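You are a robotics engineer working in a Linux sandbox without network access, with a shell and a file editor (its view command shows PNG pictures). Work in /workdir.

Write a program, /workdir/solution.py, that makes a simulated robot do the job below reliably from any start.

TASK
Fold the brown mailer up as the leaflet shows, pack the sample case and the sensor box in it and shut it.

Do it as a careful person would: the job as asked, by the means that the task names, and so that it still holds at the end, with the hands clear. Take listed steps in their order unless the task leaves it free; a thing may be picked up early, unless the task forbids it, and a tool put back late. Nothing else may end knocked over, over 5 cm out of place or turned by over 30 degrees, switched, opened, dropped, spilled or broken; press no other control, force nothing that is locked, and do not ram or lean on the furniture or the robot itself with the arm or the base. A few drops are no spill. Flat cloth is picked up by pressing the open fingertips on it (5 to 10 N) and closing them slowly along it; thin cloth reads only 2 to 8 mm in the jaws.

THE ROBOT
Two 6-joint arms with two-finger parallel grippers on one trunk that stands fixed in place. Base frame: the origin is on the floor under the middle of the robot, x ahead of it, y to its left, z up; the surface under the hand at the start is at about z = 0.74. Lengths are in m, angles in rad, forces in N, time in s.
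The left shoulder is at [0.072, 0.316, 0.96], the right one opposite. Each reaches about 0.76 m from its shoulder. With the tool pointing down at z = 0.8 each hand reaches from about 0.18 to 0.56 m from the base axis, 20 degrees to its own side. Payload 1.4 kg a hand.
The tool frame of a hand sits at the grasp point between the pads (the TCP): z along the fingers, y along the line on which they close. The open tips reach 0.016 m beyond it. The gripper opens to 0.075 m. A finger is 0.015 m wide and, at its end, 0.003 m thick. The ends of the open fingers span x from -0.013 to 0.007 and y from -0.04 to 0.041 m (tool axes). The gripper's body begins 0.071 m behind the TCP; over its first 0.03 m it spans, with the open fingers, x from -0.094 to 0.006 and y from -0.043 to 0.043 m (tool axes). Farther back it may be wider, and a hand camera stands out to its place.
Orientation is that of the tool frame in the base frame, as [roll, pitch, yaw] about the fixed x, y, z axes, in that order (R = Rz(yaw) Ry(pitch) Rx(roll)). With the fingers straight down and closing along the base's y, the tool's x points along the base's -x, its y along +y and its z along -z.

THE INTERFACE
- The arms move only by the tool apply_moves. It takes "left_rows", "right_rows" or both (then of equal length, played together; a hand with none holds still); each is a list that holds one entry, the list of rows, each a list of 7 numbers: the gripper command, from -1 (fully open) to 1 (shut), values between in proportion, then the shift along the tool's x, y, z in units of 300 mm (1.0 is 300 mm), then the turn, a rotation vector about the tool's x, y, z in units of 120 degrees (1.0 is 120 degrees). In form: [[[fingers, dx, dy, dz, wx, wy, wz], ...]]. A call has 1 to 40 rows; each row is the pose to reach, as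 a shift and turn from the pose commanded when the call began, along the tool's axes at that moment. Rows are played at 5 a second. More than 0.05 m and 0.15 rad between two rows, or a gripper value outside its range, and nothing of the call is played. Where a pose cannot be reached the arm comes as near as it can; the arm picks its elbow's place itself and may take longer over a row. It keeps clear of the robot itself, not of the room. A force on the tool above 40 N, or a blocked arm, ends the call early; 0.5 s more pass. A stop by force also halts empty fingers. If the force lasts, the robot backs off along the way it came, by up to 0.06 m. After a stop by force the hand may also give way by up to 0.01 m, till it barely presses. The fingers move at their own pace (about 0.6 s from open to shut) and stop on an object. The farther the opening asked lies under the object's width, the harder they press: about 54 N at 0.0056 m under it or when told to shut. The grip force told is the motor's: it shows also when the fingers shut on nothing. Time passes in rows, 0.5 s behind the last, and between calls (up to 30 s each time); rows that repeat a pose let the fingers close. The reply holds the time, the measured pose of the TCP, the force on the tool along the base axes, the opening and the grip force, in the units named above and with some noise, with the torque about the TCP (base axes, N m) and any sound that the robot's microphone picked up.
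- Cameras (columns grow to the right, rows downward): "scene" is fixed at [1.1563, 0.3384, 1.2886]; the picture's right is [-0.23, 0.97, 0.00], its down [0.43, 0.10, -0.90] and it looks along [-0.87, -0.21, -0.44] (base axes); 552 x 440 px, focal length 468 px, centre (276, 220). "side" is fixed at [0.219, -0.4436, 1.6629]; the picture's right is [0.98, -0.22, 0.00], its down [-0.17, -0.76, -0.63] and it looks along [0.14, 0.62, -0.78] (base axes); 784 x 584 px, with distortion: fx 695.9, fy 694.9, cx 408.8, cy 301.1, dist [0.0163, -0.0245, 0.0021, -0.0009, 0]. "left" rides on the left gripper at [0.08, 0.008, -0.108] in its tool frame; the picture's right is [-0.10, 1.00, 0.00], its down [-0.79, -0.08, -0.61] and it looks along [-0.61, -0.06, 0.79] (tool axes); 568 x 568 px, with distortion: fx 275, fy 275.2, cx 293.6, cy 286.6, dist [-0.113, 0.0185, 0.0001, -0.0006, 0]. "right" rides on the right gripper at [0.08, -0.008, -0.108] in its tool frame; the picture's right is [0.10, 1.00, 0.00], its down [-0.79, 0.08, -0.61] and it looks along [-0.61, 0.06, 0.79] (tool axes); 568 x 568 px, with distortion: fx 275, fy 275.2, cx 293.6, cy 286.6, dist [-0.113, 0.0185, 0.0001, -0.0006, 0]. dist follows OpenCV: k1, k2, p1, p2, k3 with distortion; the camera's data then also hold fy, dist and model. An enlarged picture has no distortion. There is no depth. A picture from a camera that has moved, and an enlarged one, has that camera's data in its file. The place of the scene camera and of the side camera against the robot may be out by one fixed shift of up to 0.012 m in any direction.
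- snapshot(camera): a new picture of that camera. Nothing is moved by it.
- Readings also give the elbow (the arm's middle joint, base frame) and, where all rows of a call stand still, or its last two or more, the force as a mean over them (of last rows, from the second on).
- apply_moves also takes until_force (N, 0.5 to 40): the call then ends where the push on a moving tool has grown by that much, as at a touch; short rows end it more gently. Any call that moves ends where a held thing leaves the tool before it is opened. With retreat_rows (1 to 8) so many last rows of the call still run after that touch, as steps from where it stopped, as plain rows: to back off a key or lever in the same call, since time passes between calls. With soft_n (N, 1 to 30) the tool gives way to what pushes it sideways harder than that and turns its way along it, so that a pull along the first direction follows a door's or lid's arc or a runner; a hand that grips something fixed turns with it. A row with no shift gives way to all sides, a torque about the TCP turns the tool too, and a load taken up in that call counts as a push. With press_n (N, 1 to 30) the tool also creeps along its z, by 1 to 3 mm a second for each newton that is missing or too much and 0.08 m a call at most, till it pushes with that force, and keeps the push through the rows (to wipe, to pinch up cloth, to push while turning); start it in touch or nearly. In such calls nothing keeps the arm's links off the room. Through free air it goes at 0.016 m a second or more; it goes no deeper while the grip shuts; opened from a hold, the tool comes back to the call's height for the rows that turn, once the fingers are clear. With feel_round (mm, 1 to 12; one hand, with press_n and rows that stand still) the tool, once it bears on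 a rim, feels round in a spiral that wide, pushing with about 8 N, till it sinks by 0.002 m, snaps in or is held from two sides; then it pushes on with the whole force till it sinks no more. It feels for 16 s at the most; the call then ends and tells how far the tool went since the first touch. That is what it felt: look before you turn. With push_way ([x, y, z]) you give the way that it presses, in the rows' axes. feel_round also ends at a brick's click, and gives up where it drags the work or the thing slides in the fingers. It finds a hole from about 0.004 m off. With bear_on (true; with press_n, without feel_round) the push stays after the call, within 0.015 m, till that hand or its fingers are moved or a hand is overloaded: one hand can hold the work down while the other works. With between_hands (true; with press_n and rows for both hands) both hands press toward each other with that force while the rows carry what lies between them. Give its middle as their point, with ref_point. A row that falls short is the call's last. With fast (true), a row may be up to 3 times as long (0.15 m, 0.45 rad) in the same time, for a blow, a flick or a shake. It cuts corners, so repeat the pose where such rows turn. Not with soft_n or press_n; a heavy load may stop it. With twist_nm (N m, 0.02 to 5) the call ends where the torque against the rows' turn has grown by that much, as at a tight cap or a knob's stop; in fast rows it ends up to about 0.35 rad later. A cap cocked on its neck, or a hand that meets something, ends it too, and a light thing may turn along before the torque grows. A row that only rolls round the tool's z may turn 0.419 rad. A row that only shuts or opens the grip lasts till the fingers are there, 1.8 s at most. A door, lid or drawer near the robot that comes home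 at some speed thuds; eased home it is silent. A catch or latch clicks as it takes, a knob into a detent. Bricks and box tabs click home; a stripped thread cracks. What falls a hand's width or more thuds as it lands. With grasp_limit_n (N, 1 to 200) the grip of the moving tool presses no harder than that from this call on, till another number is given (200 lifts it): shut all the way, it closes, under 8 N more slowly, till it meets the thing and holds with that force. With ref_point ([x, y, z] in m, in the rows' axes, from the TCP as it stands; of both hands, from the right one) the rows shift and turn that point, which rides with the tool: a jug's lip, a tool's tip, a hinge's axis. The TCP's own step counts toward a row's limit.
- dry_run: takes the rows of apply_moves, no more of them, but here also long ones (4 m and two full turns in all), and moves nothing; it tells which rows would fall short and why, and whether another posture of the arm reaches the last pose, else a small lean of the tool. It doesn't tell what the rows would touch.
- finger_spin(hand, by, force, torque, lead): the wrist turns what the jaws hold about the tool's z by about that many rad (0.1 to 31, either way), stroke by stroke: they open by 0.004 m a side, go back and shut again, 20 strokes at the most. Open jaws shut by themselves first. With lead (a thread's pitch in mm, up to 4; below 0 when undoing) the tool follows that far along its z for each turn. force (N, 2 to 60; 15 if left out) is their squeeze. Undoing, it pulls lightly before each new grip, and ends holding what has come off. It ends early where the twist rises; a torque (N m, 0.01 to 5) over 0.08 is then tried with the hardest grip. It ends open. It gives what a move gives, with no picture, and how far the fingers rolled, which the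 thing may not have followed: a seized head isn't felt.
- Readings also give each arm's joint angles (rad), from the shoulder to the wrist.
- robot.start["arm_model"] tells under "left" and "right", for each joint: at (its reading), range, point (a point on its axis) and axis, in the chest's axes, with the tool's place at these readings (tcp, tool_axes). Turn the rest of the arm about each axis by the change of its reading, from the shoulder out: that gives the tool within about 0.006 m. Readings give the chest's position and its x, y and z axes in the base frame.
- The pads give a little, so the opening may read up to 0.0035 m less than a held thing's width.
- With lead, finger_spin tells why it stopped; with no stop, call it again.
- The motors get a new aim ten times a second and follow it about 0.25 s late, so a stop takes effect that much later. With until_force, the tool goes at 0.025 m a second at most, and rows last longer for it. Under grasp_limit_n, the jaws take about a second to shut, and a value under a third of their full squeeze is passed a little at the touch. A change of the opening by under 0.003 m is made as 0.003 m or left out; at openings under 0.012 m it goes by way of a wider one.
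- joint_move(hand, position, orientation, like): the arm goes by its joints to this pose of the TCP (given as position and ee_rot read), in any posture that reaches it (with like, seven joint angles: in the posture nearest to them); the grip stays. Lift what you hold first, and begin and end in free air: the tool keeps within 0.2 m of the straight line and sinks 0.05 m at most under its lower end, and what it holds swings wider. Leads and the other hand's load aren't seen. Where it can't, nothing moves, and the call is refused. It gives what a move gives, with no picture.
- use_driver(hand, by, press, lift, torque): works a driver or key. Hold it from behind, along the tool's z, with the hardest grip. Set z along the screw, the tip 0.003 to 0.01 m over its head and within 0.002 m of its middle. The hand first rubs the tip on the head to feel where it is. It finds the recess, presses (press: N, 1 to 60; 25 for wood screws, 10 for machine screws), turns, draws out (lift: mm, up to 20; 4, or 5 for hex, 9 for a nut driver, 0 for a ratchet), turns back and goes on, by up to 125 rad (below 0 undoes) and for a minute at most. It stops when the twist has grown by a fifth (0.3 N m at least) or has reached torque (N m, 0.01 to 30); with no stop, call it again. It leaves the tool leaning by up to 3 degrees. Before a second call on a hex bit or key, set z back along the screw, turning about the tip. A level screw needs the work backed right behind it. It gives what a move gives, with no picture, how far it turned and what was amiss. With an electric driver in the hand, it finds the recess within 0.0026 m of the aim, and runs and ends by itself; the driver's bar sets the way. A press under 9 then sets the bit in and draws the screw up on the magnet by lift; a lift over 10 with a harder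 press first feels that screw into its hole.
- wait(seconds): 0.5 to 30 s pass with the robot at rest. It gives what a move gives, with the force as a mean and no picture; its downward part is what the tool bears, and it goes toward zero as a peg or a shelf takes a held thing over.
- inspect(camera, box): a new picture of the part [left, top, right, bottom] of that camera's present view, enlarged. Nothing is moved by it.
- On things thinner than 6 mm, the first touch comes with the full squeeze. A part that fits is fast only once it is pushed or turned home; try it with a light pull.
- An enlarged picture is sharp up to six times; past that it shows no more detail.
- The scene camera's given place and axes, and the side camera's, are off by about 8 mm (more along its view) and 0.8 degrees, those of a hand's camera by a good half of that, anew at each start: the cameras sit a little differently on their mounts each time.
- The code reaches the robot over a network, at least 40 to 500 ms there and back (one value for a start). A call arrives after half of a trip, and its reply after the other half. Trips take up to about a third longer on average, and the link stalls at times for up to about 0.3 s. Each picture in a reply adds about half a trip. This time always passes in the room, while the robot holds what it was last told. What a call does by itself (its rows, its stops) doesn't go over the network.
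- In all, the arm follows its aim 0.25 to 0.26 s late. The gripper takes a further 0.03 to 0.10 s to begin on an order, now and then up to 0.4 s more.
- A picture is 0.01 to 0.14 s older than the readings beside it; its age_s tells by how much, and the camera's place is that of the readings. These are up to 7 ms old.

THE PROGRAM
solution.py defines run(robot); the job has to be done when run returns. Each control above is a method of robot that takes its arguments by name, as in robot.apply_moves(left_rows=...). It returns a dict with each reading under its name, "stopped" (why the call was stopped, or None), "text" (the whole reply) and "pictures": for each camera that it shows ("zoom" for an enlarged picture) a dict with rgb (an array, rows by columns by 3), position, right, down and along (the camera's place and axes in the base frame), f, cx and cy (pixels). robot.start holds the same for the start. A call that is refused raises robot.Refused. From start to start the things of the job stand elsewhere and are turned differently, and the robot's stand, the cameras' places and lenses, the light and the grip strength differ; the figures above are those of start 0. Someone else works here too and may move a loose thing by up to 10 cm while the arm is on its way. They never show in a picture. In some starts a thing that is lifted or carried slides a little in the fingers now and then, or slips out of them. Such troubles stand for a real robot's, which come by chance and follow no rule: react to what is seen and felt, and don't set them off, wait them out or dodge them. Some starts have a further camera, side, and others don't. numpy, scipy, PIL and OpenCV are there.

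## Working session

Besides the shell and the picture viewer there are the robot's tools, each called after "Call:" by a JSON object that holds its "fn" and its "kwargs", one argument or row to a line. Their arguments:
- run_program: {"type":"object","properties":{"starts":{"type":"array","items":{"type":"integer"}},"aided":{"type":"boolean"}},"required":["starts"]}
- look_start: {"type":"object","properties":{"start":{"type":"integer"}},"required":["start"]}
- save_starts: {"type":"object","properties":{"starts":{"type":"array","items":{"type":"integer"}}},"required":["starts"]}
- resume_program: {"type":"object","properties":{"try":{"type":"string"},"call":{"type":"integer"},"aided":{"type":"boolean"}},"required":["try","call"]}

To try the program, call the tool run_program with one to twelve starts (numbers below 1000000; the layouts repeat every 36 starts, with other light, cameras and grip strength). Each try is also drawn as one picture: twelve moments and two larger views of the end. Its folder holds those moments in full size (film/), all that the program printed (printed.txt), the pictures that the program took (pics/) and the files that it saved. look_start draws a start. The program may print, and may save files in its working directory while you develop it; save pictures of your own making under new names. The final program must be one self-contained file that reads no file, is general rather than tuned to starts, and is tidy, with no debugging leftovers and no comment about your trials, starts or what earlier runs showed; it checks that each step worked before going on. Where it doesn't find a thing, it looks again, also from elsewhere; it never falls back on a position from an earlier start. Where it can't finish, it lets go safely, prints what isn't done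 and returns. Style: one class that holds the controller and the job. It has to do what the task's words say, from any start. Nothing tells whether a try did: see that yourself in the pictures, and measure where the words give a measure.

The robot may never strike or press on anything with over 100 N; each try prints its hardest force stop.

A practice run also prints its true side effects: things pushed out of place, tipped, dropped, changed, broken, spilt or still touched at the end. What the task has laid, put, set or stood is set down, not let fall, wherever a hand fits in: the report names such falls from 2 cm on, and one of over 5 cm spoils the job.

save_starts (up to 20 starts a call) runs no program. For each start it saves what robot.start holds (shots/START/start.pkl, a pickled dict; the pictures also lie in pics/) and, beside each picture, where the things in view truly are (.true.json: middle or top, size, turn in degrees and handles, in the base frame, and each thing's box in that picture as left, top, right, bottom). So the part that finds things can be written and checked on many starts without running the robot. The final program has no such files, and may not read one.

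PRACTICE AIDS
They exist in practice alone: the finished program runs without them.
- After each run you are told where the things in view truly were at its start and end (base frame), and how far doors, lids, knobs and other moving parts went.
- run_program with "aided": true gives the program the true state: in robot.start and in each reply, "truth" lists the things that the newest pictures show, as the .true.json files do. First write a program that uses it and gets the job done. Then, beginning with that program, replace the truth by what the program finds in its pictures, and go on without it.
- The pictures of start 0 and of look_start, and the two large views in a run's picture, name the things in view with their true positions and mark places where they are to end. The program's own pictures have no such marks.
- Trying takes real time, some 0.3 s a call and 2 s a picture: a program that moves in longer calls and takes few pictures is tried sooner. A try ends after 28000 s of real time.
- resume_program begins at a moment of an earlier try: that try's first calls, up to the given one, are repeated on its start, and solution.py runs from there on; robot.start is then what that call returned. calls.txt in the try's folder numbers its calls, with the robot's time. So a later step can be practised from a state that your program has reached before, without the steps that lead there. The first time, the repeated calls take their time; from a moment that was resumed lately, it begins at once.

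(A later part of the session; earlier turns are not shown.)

```bash
cd /workdir && cat src/e_walls.py
```

```text
    # ------------------------------------------------------------ the walls

    def crank(self, wall, goal, x=None):
        """With the right hand on its ear, turn the front or back wall up to an angle, bringing the mailer to x.

        The lower the ear lies, the more upright and the farther out the fingers come in, to miss the side wall.
        The mailer is moved late, when the lid has risen clear of what stands behind it.
        """
        def way(pinch):
            return [pinch(*angles) for angles in np.linspace(start, (ear_to, goal), 9)[1:]]

        def poses():
            return self.toward(x, 8, 3) if x else [self.box] * 8

        def entry(pinch, back):
            low = np.clip(66 - self.value(ear), 0, 22)
            return self.shifted(pinch(ear_from + low, start[1], 56, back), low * np.array([1.6, 0, -0.4]))

        ear, (ear_from, ear_to, *spot) = (wall + ' ear', RIGHT), (80, 73, 38, 35) if goal < 70 else (75, 91, 30, 43)
        start = ear_from, self.value(wall)
        pinches = [self.by_ear(ear, lean_by, 1, *spot) for lean_by in range(-40, 60, 3)]
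        pinches = [pinch for pinch in pinches if from_table(pinch(ear_to, goal)[0]) > 6]
        pinch = self.choose(pinches, lambda pinch: {RIGHT: [
            entry(pinch, 30 if wall == 'front' else 18), entry(pinch, 0), pinch(*start),
            *self.along(way(pinch), poses())[3::4]]}, np.inf)
        if pinch is None and goal > 80 and start[1] < 26:
            self.crease_wall(wall, 76)
            return self.crank(wall, goal, x)
        if pinch is None:
            raise RuntimeError(f'the {wall} wall is out of reach')
        self.face(RIGHT, entry(pinch, 30))
        self.take(RIGHT, entry(pinch, 0), pinch(*start, 44), pinch(*start))
        self.haul({RIGHT: way(pinch)}, poses(), push={RIGHT: -5 * Z}, late=True, step=8)
        self.rep(RIGHT,'top')
        self.expect({wall: goal}, 4)
        return pinch

    def crease_wall(self, wall, goal, x=None):
        """Bend the front or back wall up so that it stays raised, and leave the mailer at x."""
        rest = 0.55 * goal - (10 if wall == 'back' else 5)
        if x:
            if self.value(wall) > 0.6 * rest and abs(self.value('mailer')[0] - x) < 12:
                return
            self.retire(LEFT)
        pinch = self.crank(wall, goal, x)
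        self.go(RIGHT, *[pinch(*angles) for angles in np.linspace((73, goal), (85, rest), 4)[1:3]], step=10, hold=0)
        self.release(RIGHT, pinch(85, rest + 2), back=30)
        self.expect({wall: rest}, 4)
        self.expect({(wall + ' ear', RIGHT): 64})
        self.retire(RIGHT)
        self.sight(RIGHT, {}, {wall: 0})
        if self.value(wall) < 0.6 * rest:
            raise RuntimeError(f'the {wall} wall does not stay up')

    def level(self):
        """Press down the floor of a blank that has tipped onto its lid, and bend the lid up too far to tip it again."""
        pinch = self.by_ear(('back ear', RIGHT), 20)
        hold = self.holder(LEFT, [pinch(75), pinch(91, 88)], line=-98)
        if hold is None:
            raise RuntimeError('the blank is out of reach')
        self.travel(LEFT, self.shifted(hold, 110 * Z))
        self.go(LEFT, hold, step=4, hold=0)
        self.press(LEFT, -12 * Z, hold=6)
        self.rep(LEFT,'level'); self.note(self.fingertip(LEFT))
        self.believe('tilt', 0, 0.01)
        self.doubt('mailer', NUDGED)
        self.crease_wall('back', 82)
        self.ease_off(LEFT, 90)

    def raise_front(self):
        """Get a finger under the front wall, sweep it up, pinch it, and so bring the mailer to its place."""
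        def arc(angle, radius, tilt, z):
            (cos, sin), (ahead, out) = polar(angle), polar(tilt)
            R = frame((-0.27, out, -ahead), X)
            return self.at((72, -66.5 - radius * cos, radius * sin + z), R, OPEN, TIP - np.sign(R[1, 1]) * OPEN / 2 * Y)

        def pinch(angle, gap=0):
            waypoint = self.pinching('front', {'front': angle}, (72, -99.5), (-0.27, 1), (1, 0), gap)
            return self.shifted(waypoint, folded('front', {'front': angle})[:3, 2] * max(gap / 2 - 1.5, 0))

        def entry():
            if self.value('front') > 35:
                return (arc(35, 80, 10, 50), arc(35, 78, 25, 15), arc(30, 70, 25, 2), arc(28, 55, 25, 2),
                        arc(25, 45, 25, 2))
            return arc(0, 72, 10, 70), arc(0, 72, 25, 25), arc(0, 70, 25, 6), arc(0, 55, 25, 6), arc(10, 50, 25, 4)

        hold = self.holder(LEFT, [entry()[2], arc(65, 42, 25, 2), pinch(93)], aside=0)
        if hold is None:
            raise RuntimeError('the front wall is out of reach')
        self.approach({LEFT: self.shifted(hold, 25 * Z), RIGHT: entry()[0]})
        self.bear_down(LEFT, hold, 25)
        self.doubt('mailer', NUDGED / 2)
        self.sight(RIGHT)
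        self.go(RIGHT, *entry()[1:3], step=12, hold=0)
        self.go(RIGHT, *entry()[3:], step=6, hold=0)
        self.go(RIGHT, arc(25, 42, 25, 2), arc(35, 42, 25, 2), step=6, push=(0, 3, 3), hold=0)
        self.peek(RIGHT,'swept')
        self.go(RIGHT, *[arc(angle, 42, 25, 2) for angle in (45, 55, 65)], step=6, push=(0, 5, 2.5))
        self.peek(RIGHT,'swept')
        self.go(RIGHT, *[pinch(65, gap) for gap in (60, 45, 30, 15, 0)], step=4, hold=3)
        self.peek(RIGHT,'pinch')
        self.check_pinch(RIGHT)
        self.go(RIGHT, *map(pinch, (75, 85, 93)), step=6, push=(0, 2, -6))
        self.peek(RIGHT,'up')
        self.trim[RIGHT] = self.lag(RIGHT) * Z
        self.go(RIGHT, pinch(97), push=-3 * Z)
        self.ease_off(LEFT, 90)
        self.expect({'front': 92}, 3)
        self.expect({('front ear', s): 84 for s in SIDES})
        self.haul({RIGHT: [pinch(97)] * 2}, self.toward(self.tray_x, 2), step=8)
        self.peek(RIGHT,'hauled')
        self.settle(RIGHT, (1, 1, 0), 18)
        self.go(RIGHT, pinch(97), push=-10 * Z, hold=3)
        self.peek(RIGHT,'hauled')

    def straddle(self, s, height=0, roll=0, gap=68):
        """The waypoint at which the slanted edges of the open fingers lie across the top of a side of the mailer."""
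        R = about(X, roll) @ lean(-s * X, 30 * s)
        edge = np.array([-28, -np.sign(R[1, 1]) * (gap / 2 + 2), -11])
        return self.at((107 * s, -gap / 2 - 2, 60 + height), R, gap, edge)

    def check_raised(self, s):
        if self.value(('outer', s)) < 20:
            raise RuntimeError(f'the {NAME[s]} side wall has been pressed flat')

    def stand_walls(self):
        """Stand the front and back walls up; the left hand keeps them so by bearing on their ears.

        It comes down from inside, the way that the side wall under it yields. At the end it spreads
        its fingers a little, so that the walls don't lean into the way of the other side wall.
        """
        self.raise_front()
        self.travel(LEFT, self.straddle(LEFT, 70, 14))
        self.sight(LEFT)
        self.check_raised(LEFT)
        self.go(LEFT, self.shifted(self.straddle(LEFT, 42, 14), 40 * X), hold=0)
        self.go(LEFT, self.straddle(LEFT, 12, 14), step=8)
        self.rep(LEFT,'over')
        self.settle(LEFT, (1, 1, 0))
        self.go(LEFT, self.straddle(LEFT, 0, 14), step=4, hold=0)
        self.press(LEFT, -12 * Z)
        self.rep(LEFT,'press')
        self.grip(RIGHT, 50, push=NO_PUSH)
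        self.go(RIGHT, self.by(RIGHT, (25, 0, 70)))
        self.doubt('front', 4)
        self.crank('back', 91)
        self.go(LEFT, self.straddle(LEFT), turn=2.3, push=-24 * Z, hold=3)
        self.rep(LEFT,'both')
        self.grip(RIGHT, 24, hold=4, push=NO_PUSH)
        self.go(RIGHT, self.by(RIGHT, (0, -5, 50)), self.at((125, -10, 150), lean(TOWARD_ROBOT, 10, -20), 24), step=15)
        self.grip(LEFT, OPEN)
        self.expect({'front': 89, 'back': 90}, 2)
        self.expect({ear: 84 for ear in EARS})
        self.balance_walls()

    def balance_walls(self):
        """Check the walls that the left hand keeps up; where one leans out, narrow the fingers and roll toward it."""
        roll = 0
        for least in (85, 83, 0):
            for panel in TOP:
                self.doubt(panel, 3)
            self.sight(RIGHT)
            front, back = self.value('front'), self.value('back')
            self.note('WALLS',front,back,roll)
            if not 70 < min(front, back) < least:
                break
            roll += np.clip((back - front) / 4, -2.5, 2.5)
            self.go(LEFT, self.straddle(LEFT, 0, roll, 71), turn=2.3, hold=3)
            self.expect({'front': (front + back) / 2, 'back': (front + back) / 2}, 4)
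        if min(front, back) < 80:
            raise RuntimeError('the walls do not stand')

    def astride(self, s, x, z, tilt, gap):
        """The waypoint that has the inner fingertip at x, z over a side of the mailer, the wrist tilted outward."""
        R = frame((-s * polar(tilt)[1], 0.34, -polar(tilt)[0]), TOWARD_ROBOT)
        return self.at((s * x, -12, z), R, gap, TIP - np.sign(s * R[0, 1]) * gap / 2 * Y)

    def rolled(self, s):
        """Whether a side wall has been rolled before and has kept its bend."""
        return self.value(('ridge', s)) + self.value(('inner', s)) > 50

    def roll_side(self, s):
        """Turn a side wall up and roll its inner half over the ears; a slanted finger presses the ridge down."""
        def finger(*where):
            return self.astride(s, *where)

        def on_wall(outer, fold, tilt, gap, off=1):
            x, _, z = carried(folded(('inner', s), side_wall(s, outer, fold)), (198 * s, 0, -off))
            return finger(s * x, z, tilt, gap)

        self.face(s, finger(215, 170, 20, 45))
        self.check_raised(s)
        if not self.rolled(s):
            self.go(s, finger(225, 90, 42, 45), step=30, hold=0)
            self.go(s, on_wall(max(35, self.value(('outer', s))), 7, 42, 45, 8), step=15, hold=0)
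            self.go(s, on_wall(65, 10, 42, 45), on_wall(80, 14, 45, 48), on_wall(91, 20, 48, 50), step=8)
            self.rep(s,'upright')
            self.go(s, *[on_wall(91, fold, 55, 52) for fold in (28, 36, 45)], step=6, push=(-3 * s, 0, -4))
        else:
            self.go(s, finger(125, 140, 42, OPEN), finger(118, 85, 42, OPEN), hold=0)
            self.go(s, finger(95, 86, 42, OPEN), finger(56, 102, 42, OPEN), step=8)
            self.peek(s,'upright')
            self.go(s, finger(80, 70, 55, 56), step=6, push=(-3 * s, 0, -2))
        self.peek(s,'level')
        self.go(s, finger(86, 60, 58, 52), step=4, push=(-3 * s, 0, -5), hold=0)
        self.press(s, (-4 * s, 0, -14))
        self.peek(s,'ridge')
        self.go(s, finger(86, 57, 30, 44), finger(86, 48, 5, 36), step=5, push=(-s, 0, -5), hold=0)
        self.peek(s,'past')
        self.go(s, finger(84, 26, 0, 39), step=4, push=-4 * Z)
        self.rep(s,'deep')

    def push_tabs(self, s):
        """Squeeze a rolled side wall together, and bear down with a grip so light that the pads drag its tabs home."""
        self.go(s, self.astride(s, 89, 26, 0, 31), self.astride(s, 93, 26, 0, 23), self.astride(s, 105, 26, 0, 0),
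                step=30, hold=5, push=NO_PUSH)
        for _ in range(4):
            self.grip(s, 0, hold=5, grasp_limit_n=16)
            self.note('grip',self.read_gap(s),self.reply[NAME[s]+'_finger_force'])
            if self.read_gap(s) < 9.8 and self.reply[NAME[s] + '_finger_force'] < 25:
                break
            self.grip(s, self.read_gap(s) + 5, hold=2, grasp_limit_n=200)
            self.grip(s, 0, hold=5)
        self.heard, height = '', self.fingertip(s)[2]
        for force, squeeze in ((24, 16), (34, 16), (34, 10)):
            if 'click' not in self.heard and self.fingertip(s)[2] > height - 12:
                self.go(s, self.by(s), push=(4 * s, force / 4, -force), hold=5, grasp_limit_n=squeeze)
                self.peek(s,force); self.note(self.reply[NAME[s]+'_force'],self.reply[NAME[s]+'_finger_force'],self.fingertip(s)[2])
        self.go(s, self.astride(s, 105, self.fingertip(s)[2], 0, 0), push=NO_PUSH, hold=2)
        self.grip(s, 30, grasp_limit_n=200)
        self.go(s, self.astride(s, 90, 95, 0, 30), hold=0)

    def seat(self, s):
        """Bear down on a rolled side wall, which presses its tabs home and holds the mailer."""
        self.travel(s, self.straddle(s, 40, gap=64), self.straddle(s, 22, gap=64))
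        self.go(s, self.straddle(s, 8, gap=64), step=5, hold=0)
        self.press(s, -26 * Z, hold=4)
        self.peek(s,'seat'); self.note(self.reply[NAME[s]+'_force'])

    def unseat(self, s):
        self.press(s, NO_PUSH)
        self.go(s, self.by(s, (0, -10, 50)), self.by(s, (40 * s, -20, 100)))

    def latched(self, s):
        """Whether a side wall stays up by itself; it and what it holds then count as fixed."""
        if min(self.value(('outer', s)), self.value('front'), self.value('back')) > 80:
            held = {name: angle for name, angle in TRAY.items() if name[-1] != -s}
            self.locked.update(held)
            self.expect(held, 0.5)
        return ('outer', s) in self.locked

    def latch(self, s):
        """Roll a side wall in and lock it, while the other hand holds the mailer."""
        for _ in range(3):
            self.roll_side(s)
            self.push_tabs(s)
            self.expect(side_wall(s, 90, 90), 3)
            self.expect({(ear, s): 90 for ear in ('front ear', 'back ear')}, 1)
            for panel in TOP:
                self.doubt(panel, 2)
            self.seat(s)
            self.unseat(s)
            self.sight(s, {}, side_wall(s, 48, 54))
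            if self.latched(s):
                return
            if not self.locked:
                self.expect({'front': 78, 'back': 78}, 8)
                self.balance_walls()
        raise RuntimeError(f'the {NAME[s]} side wall does not stay locked')

    def fold_tray(self):
        """Stand the front and back walls up, and lock the side walls over their ears."""
        if not self.latched(RIGHT):
            if self.value('tilt') > 8:
                self.level()
            if self.value('front') < 35:
                if not self.lies_at(self.wall_x, 10):
                    self.place_blank()
                self.crease_wall('back', 63, self.wall_x)
                self.crease_wall('front', 42, self.wall_x)
            elif not self.lies_at(self.wall_x, 2):
                self.crease_wall('back', 88, self.wall_x)
            for s in SIDES:
                if self.value(('outer', s)) < 30 and not self.rolled(s):
                    self.crease(('outer', s))
            for s in SIDES:
                self.ease_off(s)
            self.stand_walls()
            self.latch(RIGHT)
        if not self.latched(LEFT):
            self.seat(RIGHT)
            self.press(RIGHT, -17 * Z)
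            if self.push[LEFT].any():
                self.unseat(LEFT)
            self.latch(LEFT)
            self.unseat(RIGHT)
```

```bash
cd /workdir && cat src/e_fold.py && cat tmp/lev.py && cat dev/harness.py dev/exp.py dev/sum.sh dev/l.sh
```

```text
    # ------------------------------------------------------------ the flat blank

    def holder(self, s, busy, line=0, aside=45):
        """A waypoint for pressing the blank down near a line y = const, with room for the other hand, or None."""
        def pressing(x, y, out, ahead, roll):
            R = lean(about(Z, s * roll) @ -X, ahead, -s * out)
            return pose(R, carried(self.box, (x, y, CARD)) + 7 * np.hypot(*R[:2, 2]) * Z - R @ TIP), 0

        def ways(waypoint):
            beyond = self.bearable(s, waypoint[0], -28 * Z)[1], 0
            return {s: [self.shifted(waypoint, 45 * Z), waypoint, beyond], -s: busy}

        spots = np.vstack([grid((-80, -45, 0, 45, 80), (-98, -45, 0, 45, 98, 165)), grid((-140, 140), (-40, 0, 40))])
        usual = -aside * s * self.box[1, :2]
        spots = [(x, y, np.linalg.norm(usual - (x, y))) for x, y in spots if abs(y - line) < 95
                 and leeway(inverse(s, pressing(x, y, 20, 0, 0)[0])) > -0.25]
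        variants = sorted(itertools.product(spots, (20, 30, 10, 40, 0), (0, -15, 15, -30), (0, -45, 45)),
                          key=lambda v: v[0][2] / 4 + abs(v[1] - 20) + abs(v[2]) + abs(v[3]) / 3)
        holds = (pressing(x, y, *rest) for (x, y, _), *rest in variants)
        return self.choose((hold for hold in holds if self.bearable(s, hold[0], -28 * Z)[0][2] < -18
                            and self.clearance(s, [self.shifted(hold, 25 * Z)], SIDE_WALLS + EARS) > 12), ways, 30)

    def bear_down(self, s, waypoint, force):
        self.travel(s, (pose(p=25 * Z) @ waypoint[0], 0))
        self.go(s, waypoint, step=6, hold=0)
        self.press(s, -force * Z)

    def ease_off(self, s, height=45):
        if self.push[s].any():
            self.press(s, NO_PUSH, hold=2)
            self.go(s, self.by(s, height * Z), hold=0)

    def prying(self, panel, flip, lean_by):
        """Waypoints of the outer of the open fingers for each phase of creasing an ear or a side wall.

        The finger lifts the card by friction on its end face, about the fold nearest to the edge. Once
        that fold has taken a set, the finger gets under the card and sweeps the whole panel over.
        """
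        (hinge, edge, radius, slant, top, *_), out = CREASES[panel], panel[1] * X

        def arc(angle, radius, tilt=5, z=0, knee=0):
            (cos, sin), R = polar(angle), lean(flip * TOWARD_ROBOT, panel[1] * tilt, lean_by)
            point = hinge + knee * out + (radius - knee) * (cos * out + sin * Z) + (z + 5 * abs(R[1, 2])) * Z
            return self.at(point, R, OPEN, TIP + np.sign(R[:, 1] @ out) * OPEN / 2 * Y)

        lift = [arc(angle, edge, knee=max(0, edge - 66)) for angle in (12, 24, 37, 50)]
        sweep = [arc(angle, radius, slant, 3 + slant / 10) for angle in np.linspace(0, top, 10)]
        return {'hover': [arc(self.value(panel) / 2, edge + 16, z=30)],
                'touch': [arc(0, edge + 12, z=12), arc(0, edge + 9, z=-1), arc(0, edge, z=-1)],
                'ease': [arc(0, edge, z=4)], 'lift': lift[:2], 'bend': lift[2:],
                'sweep': [arc(35, edge + 25), arc(15, edge + 25, slant), arc(0, edge + 15, slant, 8), *sweep],
                'leave': [*sweep[-2:4:-1], arc(50, edge + 15, slant), arc(55, edge + 30, 15, 10)]}

    def plan_crease(self, panel):
        """Hand, its phases and the other hand's hold for creasing a panel where the blank lies, or None."""
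        def busy(phases):
            return [*phases['hover'], phases['touch'][-1], *phases['sweep'][:3], phases['sweep'][-1]]

        hinge = CREASES[panel][0]
        for s in sorted(SIDES, key=lambda t: np.linalg.norm(SHOULDER[t] - carried(self.box, hinge * (1.4, 1, 0)))):
            ways = (self.prying(panel, flip, lean_by) for lean_by in (0, 10, -10, 20, -20, 30, -30) for flip in SIDES)
            phases = self.choose(ways, lambda phases: {s: busy(phases)})
            held = self.push[-s].any() and abs(self.fingertip(-s)[1] - hinge[1]) < 102
            if phases and held and self.spare({s: busy(phases), -s: [self.by(-s)]}) > 20:
                return s, phases, self.by(-s)
            hold = phases and self.holder(-s, busy(phases), hinge[1])
            if hold:
                return s, phases, hold
        return None

    def creased(self, panel):
        return self.value(panel) > 0.75 * CREASES[panel][-1]

    def pry(self, s, phases, out, force, nearer):
        """Lift a flat panel by its edge; tells whether the edge held the finger back to the end."""
        *down, edge = phases['touch']
        self.go(s, *[self.shifted(waypoint, -nearer * out) for waypoint in down], edge, step=3, hold=0)
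        self.press(s, -force * out - 2 * Z)
        for phase, down, step in (('ease', 0.2, 0.7), ('lift', 0.2, 8), ('bend', 0.55, 8)):
            self.rep(s,phase)
            if self.lag(s) @ out < -11:
                return False
            self.go(s, *phases[phase], push=-force * unit(out + down * Z), step=step, hold=0)
        self.rep(s,'pried')
        return self.lag(s) @ out > -11

    def crease(self, panel):
        """While one hand holds the blank down, lift an ear or a side wall by its edge and bend it till it stays up.

        Later tries push harder, or come down nearer to the card, as the table's edge may catch the finger.
        """
        out, (*_, least, rest) = panel[1] * X, CREASES[panel]
        for harder, nearer in ((0, 0), (1.5, 0), (1.5, 6), (3, 0), (0, 6)):
            plan = self.plan_crease(panel)
            if plan is None:
                raise RuntimeError(f'the {panel[0]} is out of reach')
            s, phases, hold = plan
            before = np.linalg.inv(self.box)
            if not (self.push[-s].any() and np.allclose(hold[0], self.aim(-s))):
                for t in SIDES:
                    self.ease_off(t)
                self.approach({s: self.shifted(*phases['hover'], 30 * Z), -s: self.shifted(hold, 25 * Z)})
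                self.sight(-s)
                self.bear_down(-s, (self.box @ before @ hold[0], 0), 28)
            self.travel(s, *phases['hover'])
            self.doubt('mailer', NUDGED)
            self.sight(s)
            phases = {name: [(self.box @ before @ T, gap) for T, gap in way] for name, way in phases.items()}
            if self.value(panel) < 10 and not self.pry(s, phases, out, least + harder, nearer):
                self.go(s, *phases['hover'], push=NO_PUSH)
                self.sight(s)
            self.go(s, *phases['sweep'][:3], push=NO_PUSH, hold=0)
            self.rep(s,'set')
            self.go(s, *phases['sweep'][3:], step=10)
            self.rep(s,'swept')
            self.go(s, *phases['leave'], step=15)
            self.expect({panel: rest}, 8)
            if panel in EARS:
                self.doubt(PANELS[panel][0], 1)
            else:
                self.believe(panel, rest, 4)
                self.expect({('ridge', panel[1]): 4.5, ('inner', panel[1]): 11}, 1.5)
            self.sight(s, {}, {panel: rest / 2}, {panel: 5})
            if self.creased(panel):
                return
        raise RuntimeError(f'the {panel[0]} does not stay up')

    def by_ear(self, ear, lean_by, flip=1, depth=35, along=35):
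        """Waypoints, by the angles of the ear and its wall, for a hand that pinches an ear from its free end."""
        wall, s = ear[0].split()[0], ear[1]
        point = s * (105 + depth), (66.5 + along) * (1 if wall == 'back' else -1)
        way = np.array([-s, -1]) * polar(lean_by)

        def pinch(angle, wall_angle=self.value(wall), gap=0, back=0):
            return self.pinching(ear, {wall: wall_angle, ear: angle}, point, way, (0, -flip), gap, back)

        return pinch

    def face(self, s, waypoint):
        """Go to a waypoint just short of the mailer, and look from there."""
        self.travel(s, waypoint)
        self.doubt('mailer', NUDGED / 2)
        return self.sight(s)

    def take(self, s, *way):
        """Bring the open fingers about a panel, and close them on it at the last waypoint."""
        self.go(s, *way[:-1], step=10, hold=0)
        self.go(s, way[-1], hold=4)
        self.rep(s,'pinch')
        self.check_pinch(s)

    def check_pinch(self, s):
        if not 0.8 < self.read_gap(s) < 5:
            raise RuntimeError('the fingers missed the card')

    def release(self, s, waypoint, gap=56, back=45):
        self.go(s, waypoint, step=10, hold=0)
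        self.go(s, (waypoint[0], gap), push=NO_PUSH, hold=3)
        self.go(s, self.by(s, back=back))

    def along(self, way, poses):
        """Waypoints that keep their place on the mailer while it goes through poses."""
        return [(pose_ @ np.linalg.inv(self.box) @ T, gap) for (T, gap), pose_ in zip(way, poses)]

    def lies_at(self, x, slack):
        """Whether the mailer lies square before the robot, x away."""
        miss = self.value('mailer') - (x, 0, -90)
        return (abs(np.r_[miss[:2], wrapped(miss[2])]) < slack * np.array([7, 12, 2.5])).all()

    def toward(self, x, count, lateness=1):
        """Poses of the mailer on its way to lying square before the robot, x away."""
        now = self.value('mailer')
        way = np.array([x - now[0], -now[1], wrapped(-90 - now[2])])
        return [planar(*now + way * (k / count) ** lateness) for k in range(1, count + 1)]

    def haul(self, ways, poses, **options):
        """Take the mailer, which the hands pinch, through poses on the table, and the hands through waypoints on it."""
        self.move({s: self.along(way, poses) for s, way in ways.items()}, **{'step': 14, 'turn': 4, **options})
        self.state[SCENE][:3] = flat(poses[-1])
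        self.doubt('mailer', NUDGED * 1.5)

    def plan_haul(self, plan):
        """The ear, hand and pinch that take the blank farthest along a plan, the ear's angle, and how far."""
        offers = []
        for ear in EARS:
            raised, cramped = self.value(ear) > 50, False
            if not raised:
                on_table = carried(self.box, CREASES[ear][0] + 65 * ear[1] * X)[0] > self.depth - 530
                s, phases, _ = on_table and self.plan_crease(ear) or (None, None, None)
                if not phases:
                    continue
                cramped = self.spare({s: phases['sweep']}) < 14
            for lean_by, angle, flip, s in itertools.product((0, 15, -15, 30, -30), (85, 65, 105), SIDES, SIDES):
                pinch = self.by_ear(ear, lean_by, flip)
                way = [[pinch(angle), pinch(75, gap=56, back=45)], [pinch(angle), pinch(angle, gap=56, back=45)]]
                if self.clearance(s, [*way[0], *way[1], pinch(75, gap=56)], SIDE_WALLS) < 3:
                    continue
                count = len([*itertools.takewhile(lambda T: self.spare(
                    {s: self.along(way[T is not plan[0]], [T, T])}) > 15, plan)])
                merit = count / (1 + 3 * cramped) - (not raised) * min(2, count / 3)
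                offers.append((merit, ear, s, pinch, angle, count))
                if count == len(plan):
                    break
        offers = [offer for offer in offers if offer[-1] >= min(len(plan), 5)]
        return max(offers, key=by_score)[1:] if offers else None

    def shoves(self, goal):
        """Pushes on the blank's rim, as the fingertip's track and the blank's poses, the most helpful first."""
        offers, items = [], placed(self.scene)
        for x, y, u, v in RIM:
            point, way = np.array([x, y, 0]), -np.array([u, v, 0])
            turn = np.cross(point - PIVOT, way)[2] / 150 ** 2
            step = pose(p=PIVOT) @ planar(*way[:2], np.degrees(turn)) @ pose(p=-PIVOT)
            step = np.linalg.matrix_power(step, int(20 / (1 + (150 * turn) ** 2)))
            poses = [self.box]
            while len(poses) < 7:
                poses.append(poses[-1] @ step)
                outline = carried(poses[-1], OUTLINE)
                if outline[:, 0].max() > self.depth - 5 or min(
                        from_things(np.c_[outline, np.zeros(len(outline))], items)[len(PANELS):]) < 12:
                    break
                track = np.array([carried(self.box, point - 20 * way), *[carried(T, point - 5 * way) for T in poses]])
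                if sample(self.table, table_cell(track)).min() > 15 and len(poses) > 2:
                    offers.append((np.square(outline - carried(goal, OUTLINE)).mean(), track, poses[-1]))
        return [offer[1:] for offer in sorted(offers, key=by_score)]

    def shove(self, goal):
        """Push the blank some way toward a pose with the shut fingertips, which trail on the table."""
        for track, after in self.shoves(goal):
            def trailing(s, tilt, roll):
                R = lean(about(Z, roll) @ unit(SHOULDER[s] - track[0]), *tilt * unit(track[-1] - track[0])[:2])
                return s, [(pose(R, point + 7 * np.hypot(*R[:2, 2]) * Z - R @ TIP), 0) for point in track]

            variants = itertools.starmap(trailing, itertools.product(SIDES, (12, 24), (0, 60, -60)))
            s, way = self.choose(variants, lambda variant: dict([variant])) or (None, None)
            if way and self.headroom(s, pose(p=30 * Z) @ way[0][0], 0) > 15:
                break
        else:
            raise RuntimeError('the blank is out of reach')
        self.retire(-s)
        self.bear_down(s, way[0], 2.5)
        self.rep(s,'down')
        self.go(s, *way[1:], step=7)
        self.rep(s,'shoved')
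        self.ease_off(s)
        self.retire(s)
        place, _ = self.search('blank', [self.shoot(t) for t in SIDES], flat(after), (70, 70, 25))
        self.believe('mailer', place, (10, 10, 3))
        for t in SIDES:
            self.sight(t)

    def place_blank(self, slack=1):
        """Bring the flat blank before the robot with its lid pointing away, leading it by a raised ear."""
        goal = np.array([self.flat_x, 0, -90])
        for _ in range(16):
            if self.lies_at(self.flat_x, slack):
                return
            slack = 1
            self.tell=False
            plan = self.slide_plan(goal)
            for t in SIDES:
                self.ease_off(t)
            offer = self.plan_haul(plan)
            if offer is None:
                self.note('shove',self.value('mailer'))
                self.shove(plan[:7][-1])
                continue
            ear, s, pinch, angle, count = offer
            self.tell=True; self.note('haul',ear,s,angle,count,len(self.slide_plan(goal)))
            if not self.creased(ear):
                self.crease(ear)
            for t in SIDES:
                self.ease_off(t)
            self.retire(-s)
            self.face(s, pinch(75, gap=56, back=45))
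            self.take(s, pinch(75, gap=56), pinch(75))
            self.go(s, pinch(angle), hold=0)
            self.haul({s: [pinch(angle)] * count}, self.slide_plan(goal)[:count], hold=2)
            self.rep(s,'hauled')
            self.release(s, pinch(angle))
            self.doubt(ear, 5)
            self.sight(s)
        raise RuntimeError('the blank does not come into place')

    def crease_blank(self):
        """Place the blank, and crease its ears."""
        self.place_blank()
        for ear in EARS:
            if not self.creased(ear):
                self.place_blank(3)
                self.crease(ear)
        for s in SIDES:
            self.ease_off(s)
exec(open('/workdir/tmp/ck.py').read())
b=ck(glob.glob('/workdir/runs/150_start217/stand_walls*.pkl')[0][14:-4].replace('_start',':'))
b.believe('mailer',(392,-15,-88),1); b.expect({'front':52,'back':36,'tilt':36,**dict.fromkeys(EARS,66),**side_wall(1,49,48),**side_wall(-1,45,8)})
pinch=b.by_ear(('back ear',RIGHT),20)
for tilt in (36,0):
  b.believe('tilt',tilt,1)
  for line in (-98,0):
    h=b.holder(LEFT,[pinch(75),pinch(91,88)],line=line)
    print(tilt,line,h and (carried(np.linalg.inv(b.box)@h[0],TIP),(np.linalg.inv(b.box)@h[0])[:3,2]))

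# ================= development harness (not part of the final program)
import pickle,os,time,traceback,json
np.set_printoptions(precision=1,suppress=True,linewidth=200)
def hinge_name(n):
    n=n.replace('brown mailer ',''); s=1 if n.startswith('right') else -1
    for k,v in (('tuck flap','flap'),('wing',('wing',s)),('lid','lid'),('front ear',('front ear',s)),('back ear',('back ear',s)),('outer',('outer',s)),('top',('ridge',s)),('inner',('inner',s)),('front wall','front'),('back wall','back')):
        if k in n: return v
def short(n): return n[:5] if isinstance(n,str) else 'rl'[n[1]<0]+''.join(w[0] for w in n[0].split())
def truth_scene(things,scene=None):
    sc=np.full(SCENE_SIZE,np.nan) if scene is None else scene.copy()
    for t in things:
        c=np.array(t.get('centre',[0,0,0]))*1e3
        if t['name']=='brown mailer': sc[:3]=c[0],c[1],t['yaw']
        elif t['name'] in ITEMS: sc[SLOT[t['name']]]=c[0],c[1],t['yaw'],t['foot_top_z'][0]*1e3-TABLE
        elif 'now' in t: sc[SLOT[hinge_name(t['name'])]]=t['now']
    return sc
class Spy:
    def __init__(s,robot,dev): s.robot=robot; s.dev=dev; s.start=robot.start; s.Refused=robot.Refused
    def __getattr__(s,name):
        def call(**k):
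            d=s.dev; d.n+=1; r=getattr(s.robot,name)(**k)
            for l in r['text'].split('\n'):
                if l.startswith(('stopped','heard','left hand','right hand')): d.note('   >',l[:200])
            d.truth=r.get('truth',[])
            return r
        return call
class Dev(Packer):
    def __init__(s,robot):
        s.log=open('log.txt','a'); s.n=0; s.told={}; s.bias=None; s.tell=True
        s.robot=Spy(robot,s)
        if not FROM: Packer.__init__(s,s.robot)
    def note(s,*a): print(s.n,*[round(float(x),2) if isinstance(x,(float,np.floating)) else x for x in a],file=s.log,flush=True)
    def save(s,name):
        d={k:v for k,v in s.__dict__.items() if k not in('robot','log','views','skip')}; d['reply']={k:v for k,v in s.reply.items() if k!='pictures'}
        pickle.dump(d,open(f'{name}.pkl','wb')); s.note('CHECKPOINT',name,'t',s.reply['clock'],'real %.0f'%(time.time()-T0),'cpu %.0f'%time.process_time())
    def shoot(s,h):
        p=Packer.shoot(s,h); p['dev']=d=dict(h=h,n=s.n,reply=dict({k:v for k,v in s.reply.items() if k!='pictures'},truth=s.truth),pic={k:v for k,v in p.items() if k not in('light','tint','card','clear','votes','rgb','white','red','blue','green','hand','stance')},jpg=cv2.imencode('.png',p['rgb'])[1],**{k:pickle.loads(pickle.dumps(getattr(s,k))) for k in('state','cov','sent','push','grey','motors','gap','heading','mount')})
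        os.makedirs('looks',exist_ok=True); pickle.dump(d,open(f'looks/{s.n:04d}.pkl','wb')); return p
    def look(s,h,*g,picture=None,**k):
        picture=picture or s.shoot(h); c0=s.camera(picture); b0=s.box; d=picture['dev']; d.update(state=s.state.copy(),cov=s.cov.copy(),guesses=g,kw=k); s.shot=d['reply']
        seen=Packer.look(s,h,*g,picture=picture,**k); d.update(after=s.state.copy()); pickle.dump(d,open(f'looks/{d["n"]:04d}.pkl','wb'))
        tr=truth_scene(s.shot.get('truth',[])); sc=s.scene; txt=[]
        tip=lambda c,b:carried(np.linalg.inv(b)@c@np.linalg.inv(s.mount[h]),TIP)
        txt.append(f'd{tip(s.camera(picture),s.box)-tip(c0,b0)} box{sc[:3]}')
        if np.isfinite(tr[0]):
            e=sc[:3]-tr[:3]; e[2]=wrapped(e[2]); txt.append(f'e{e}')
        for n in HINGES:
            i=SLOT[n]; bad=abs(sc[i]-tr[i])>3
            if bad or abs(sc[i]-s.told.get(n,0))>2.5: txt.append(f'{short(n)}={sc[i]:.0f}'+(f'!{tr[i]:.0f}' if bad else '')+(f'({seen[n]:.1f})' if seen[n] is not None else '(-)')); s.told[n]=sc[i]
        if abs(sc[-1])>1: txt.append('TILT%.0f'%sc[-1])
        for n in ITEMS:
            i=SLOT[n]
            if sc[i][0]>0 and seen[n] is not None and (np.linalg.norm(sc[i]-s.told.get(n,0))>1.5):
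                e=(sc[i]-tr[i])[:3]; e[2]=wrapped(e[2],180); txt.append(f'{short(n)}{sc[i][:3]}({seen[n]:.1f})'+(f'e{e}' if np.isfinite(e[0]) else '')); s.told[n]=sc[i].copy()
        s.note('look',NAME[h][0],'%.2f'%seen['mailer'],*txt); return seen
    def play(s,rows,options):
        n=len(rows[min(rows)]); worst={}
        for k in range(n):
            A={h:balls(h,inverse(h,rows[h][k][0] if h in rows else s.sent[h]),rows[h][k][1] if h in rows else s.gap[h]) for h in SIDES}
            worst['arms']=min(worst.get('arms',99),from_arm(A[1],A[-1])+4)
            for h in rows: worst['body']=min(worst.get('body',99),from_body(h,A[h])); worst['limit']=min(worst.get('limit',99),1000*leeway(inverse(h,rows[h][k][0]))+1)
        bad={k:round(v) for k,v in worst.items() if v<10}
        if bad: s.note('TIGHT',[NAME[h] for h in rows],bad)
        stack=[f.name for f in traceback.extract_stack()]
        due=False
        for stage in set(stack)&set(INJECT or ()):
            INJECT[stage]-=1; due=INJECT[stage]==0
        if due:
            s.note('INJECTED',[f for f in stack[stack.index('work'):] if f not in('f','attempt','go','move','play','work')] if 'work' in stack else stack[-6:])
            Packer.play(s,{h:way[:max(1,len(way)//2)] for h,way in rows.items()},options)
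            Packer.play(s,{h:[(s.read_pose(h),s.gap[h])]*2 for h in SIDES},{})
            s.adrift=set(); raise RuntimeError('injected')
        try: Packer.play(s,rows,options)
        except RuntimeError:
            for h in rows: s.note('STOP of',n,NAME[h][0],'last',np.degrees(inverse(h,rows[h][-1][0])),'read',np.degrees(s.read_joints(h)),'off',between(s.read_pose(h),rows[h][-1][0])[:3])
            raise
    def route(s,h,goal,gap):
        r=Packer.route(s,h,goal,gap)
        if r[1]>5: s.note('ROUTE lacks',NAME[h],r[1])
        return r
    def aim_anew(s,h): s.note('ANEW',NAME[h],s.lag(h)); Packer.aim_anew(s,h)
    def find_fingertips(s,h,p):
        k=Packer.find_fingertips(s,h,p); s.note('tips',k,s.state[FLAWS[h]][28:31]); return k
    def peek(s,h,tag=''):
        FROM and s.robot.snapshot(camera=NAME[h]); s.rep(h,tag)
    def rep(s,h,tag=''):
        e=s.box[:3,:3].T@(carried(s.tool(h),TIP)-carried(s.aim(h),TIP)); tr=truth_scene(s.truth)
        s.note(tag,NAME[h][0],'err',e,'gap %.1f'%s.read_gap(h),*([f'box{tr[:3]}'] if np.abs(tr[:3]-s.told.get('box',0)).max()>1.5 and not s.told.update(box=tr[:3]) else []),*[f'{short(n)}:{tr[SLOT[n]]:.0f}' for n in HINGES if abs(tr[SLOT[n]]-s.told.get(n,0))>3])
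def _wrap(name):
    def f(s,*a,**k):
        if name in s.skip: return
        s.note('==',name,*a); r=getattr(Packer,name)(s,*a,**k); s.save(f'{name}{s.n}'); return r
    setattr(Dev,name,f)
for _n in 'survey clear_away crease crease_blank stand_walls latch fold_tray pack crease_flap fold_wings lower_lid tuck'.split(): _wrap(_n)
def _mishap(s,e): s.note('MISHAP',e,[f.name for f in traceback.extract_tb(e.__traceback__)][1:]); s.save(f'mishap{s.n}')
Dev.mishap=_mishap; Dev.skip=(); Dev.faults=0; RNG=np.random.default_rng(); INJECT=None
def upgraded(d):
    if 'joints' in d: d['motors']=d.pop('joints')
    if len(d['state'])<SCENE.stop: d['state']=np.r_[d['state'],0]; d['cov']=np.pad(d['cov'],(0,1)); d['cov'][-1,-1]=1e-4
    return d
def _rest(s,k): s.skip='survey clear_away crease_blank fold_tray pack'.split()[:k]; s.work()
Dev.go_on=_rest
T0=time.time()
def run(robot):
    cv2.setNumThreads(1)
    b=Dev(robot)
    if FROM: b.trim={s:np.zeros(3) for s in SIDES}; b.locked=set(); b.lid_down=False; b.load=None; b.caution=4; b.__dict__.update(upgraded(pickle.load(open('/workdir/runs/'+FROM+'.pkl','rb'))))
    try:
        for st in STAGES:
            b.note('==',st); eval('b.'+st); b.save(''.join(c for c in st if c.isalnum() or c in '-_')[:40])
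    except Exception:
        b.note(traceback.format_exc()[-900:]); print(traceback.format_exc()[-300:])
# usage: sh dev/sum.sh RUN  -> one-screen summary
for d in runs/$1_*; do echo "## ${d#*_start} $(grep CHECKPOINT $d/log.txt | tail -1 | cut -d' ' -f3-)"; grep -E "MISHAP|ROUTE|INJECTED|STOPPED|stopped|out of reach|Error|near |shove|^[0-9]+ depth${2:+|$2}" $d/log.txt | sed -E "s/\[ +/[/g; s/  +/ /g; s/'//g; s/\[(attempt, )?f, /[/" | cut -c1-${W:-140} | head -${H:-8}; done
# usage: sh dev/l.sh RUN:START from to [grep -v]
d=runs/$(echo $1 | sed 's/:/_start/'); awk -v a=$2 -v b=$3 '$1+0>=a && $1+0<=b' $d/log.txt | grep -Ev "CHECK|File|~~${4:+|$4}" | sed -E 's/\[ +/[/g; s/ +\]/]/g; s/  +/ /g; s/\. / /g; s/\.\]/]/g; s/ look / /; s/ gap 7[45][.0-9]*//' | cut -c1-${W:-125}
```

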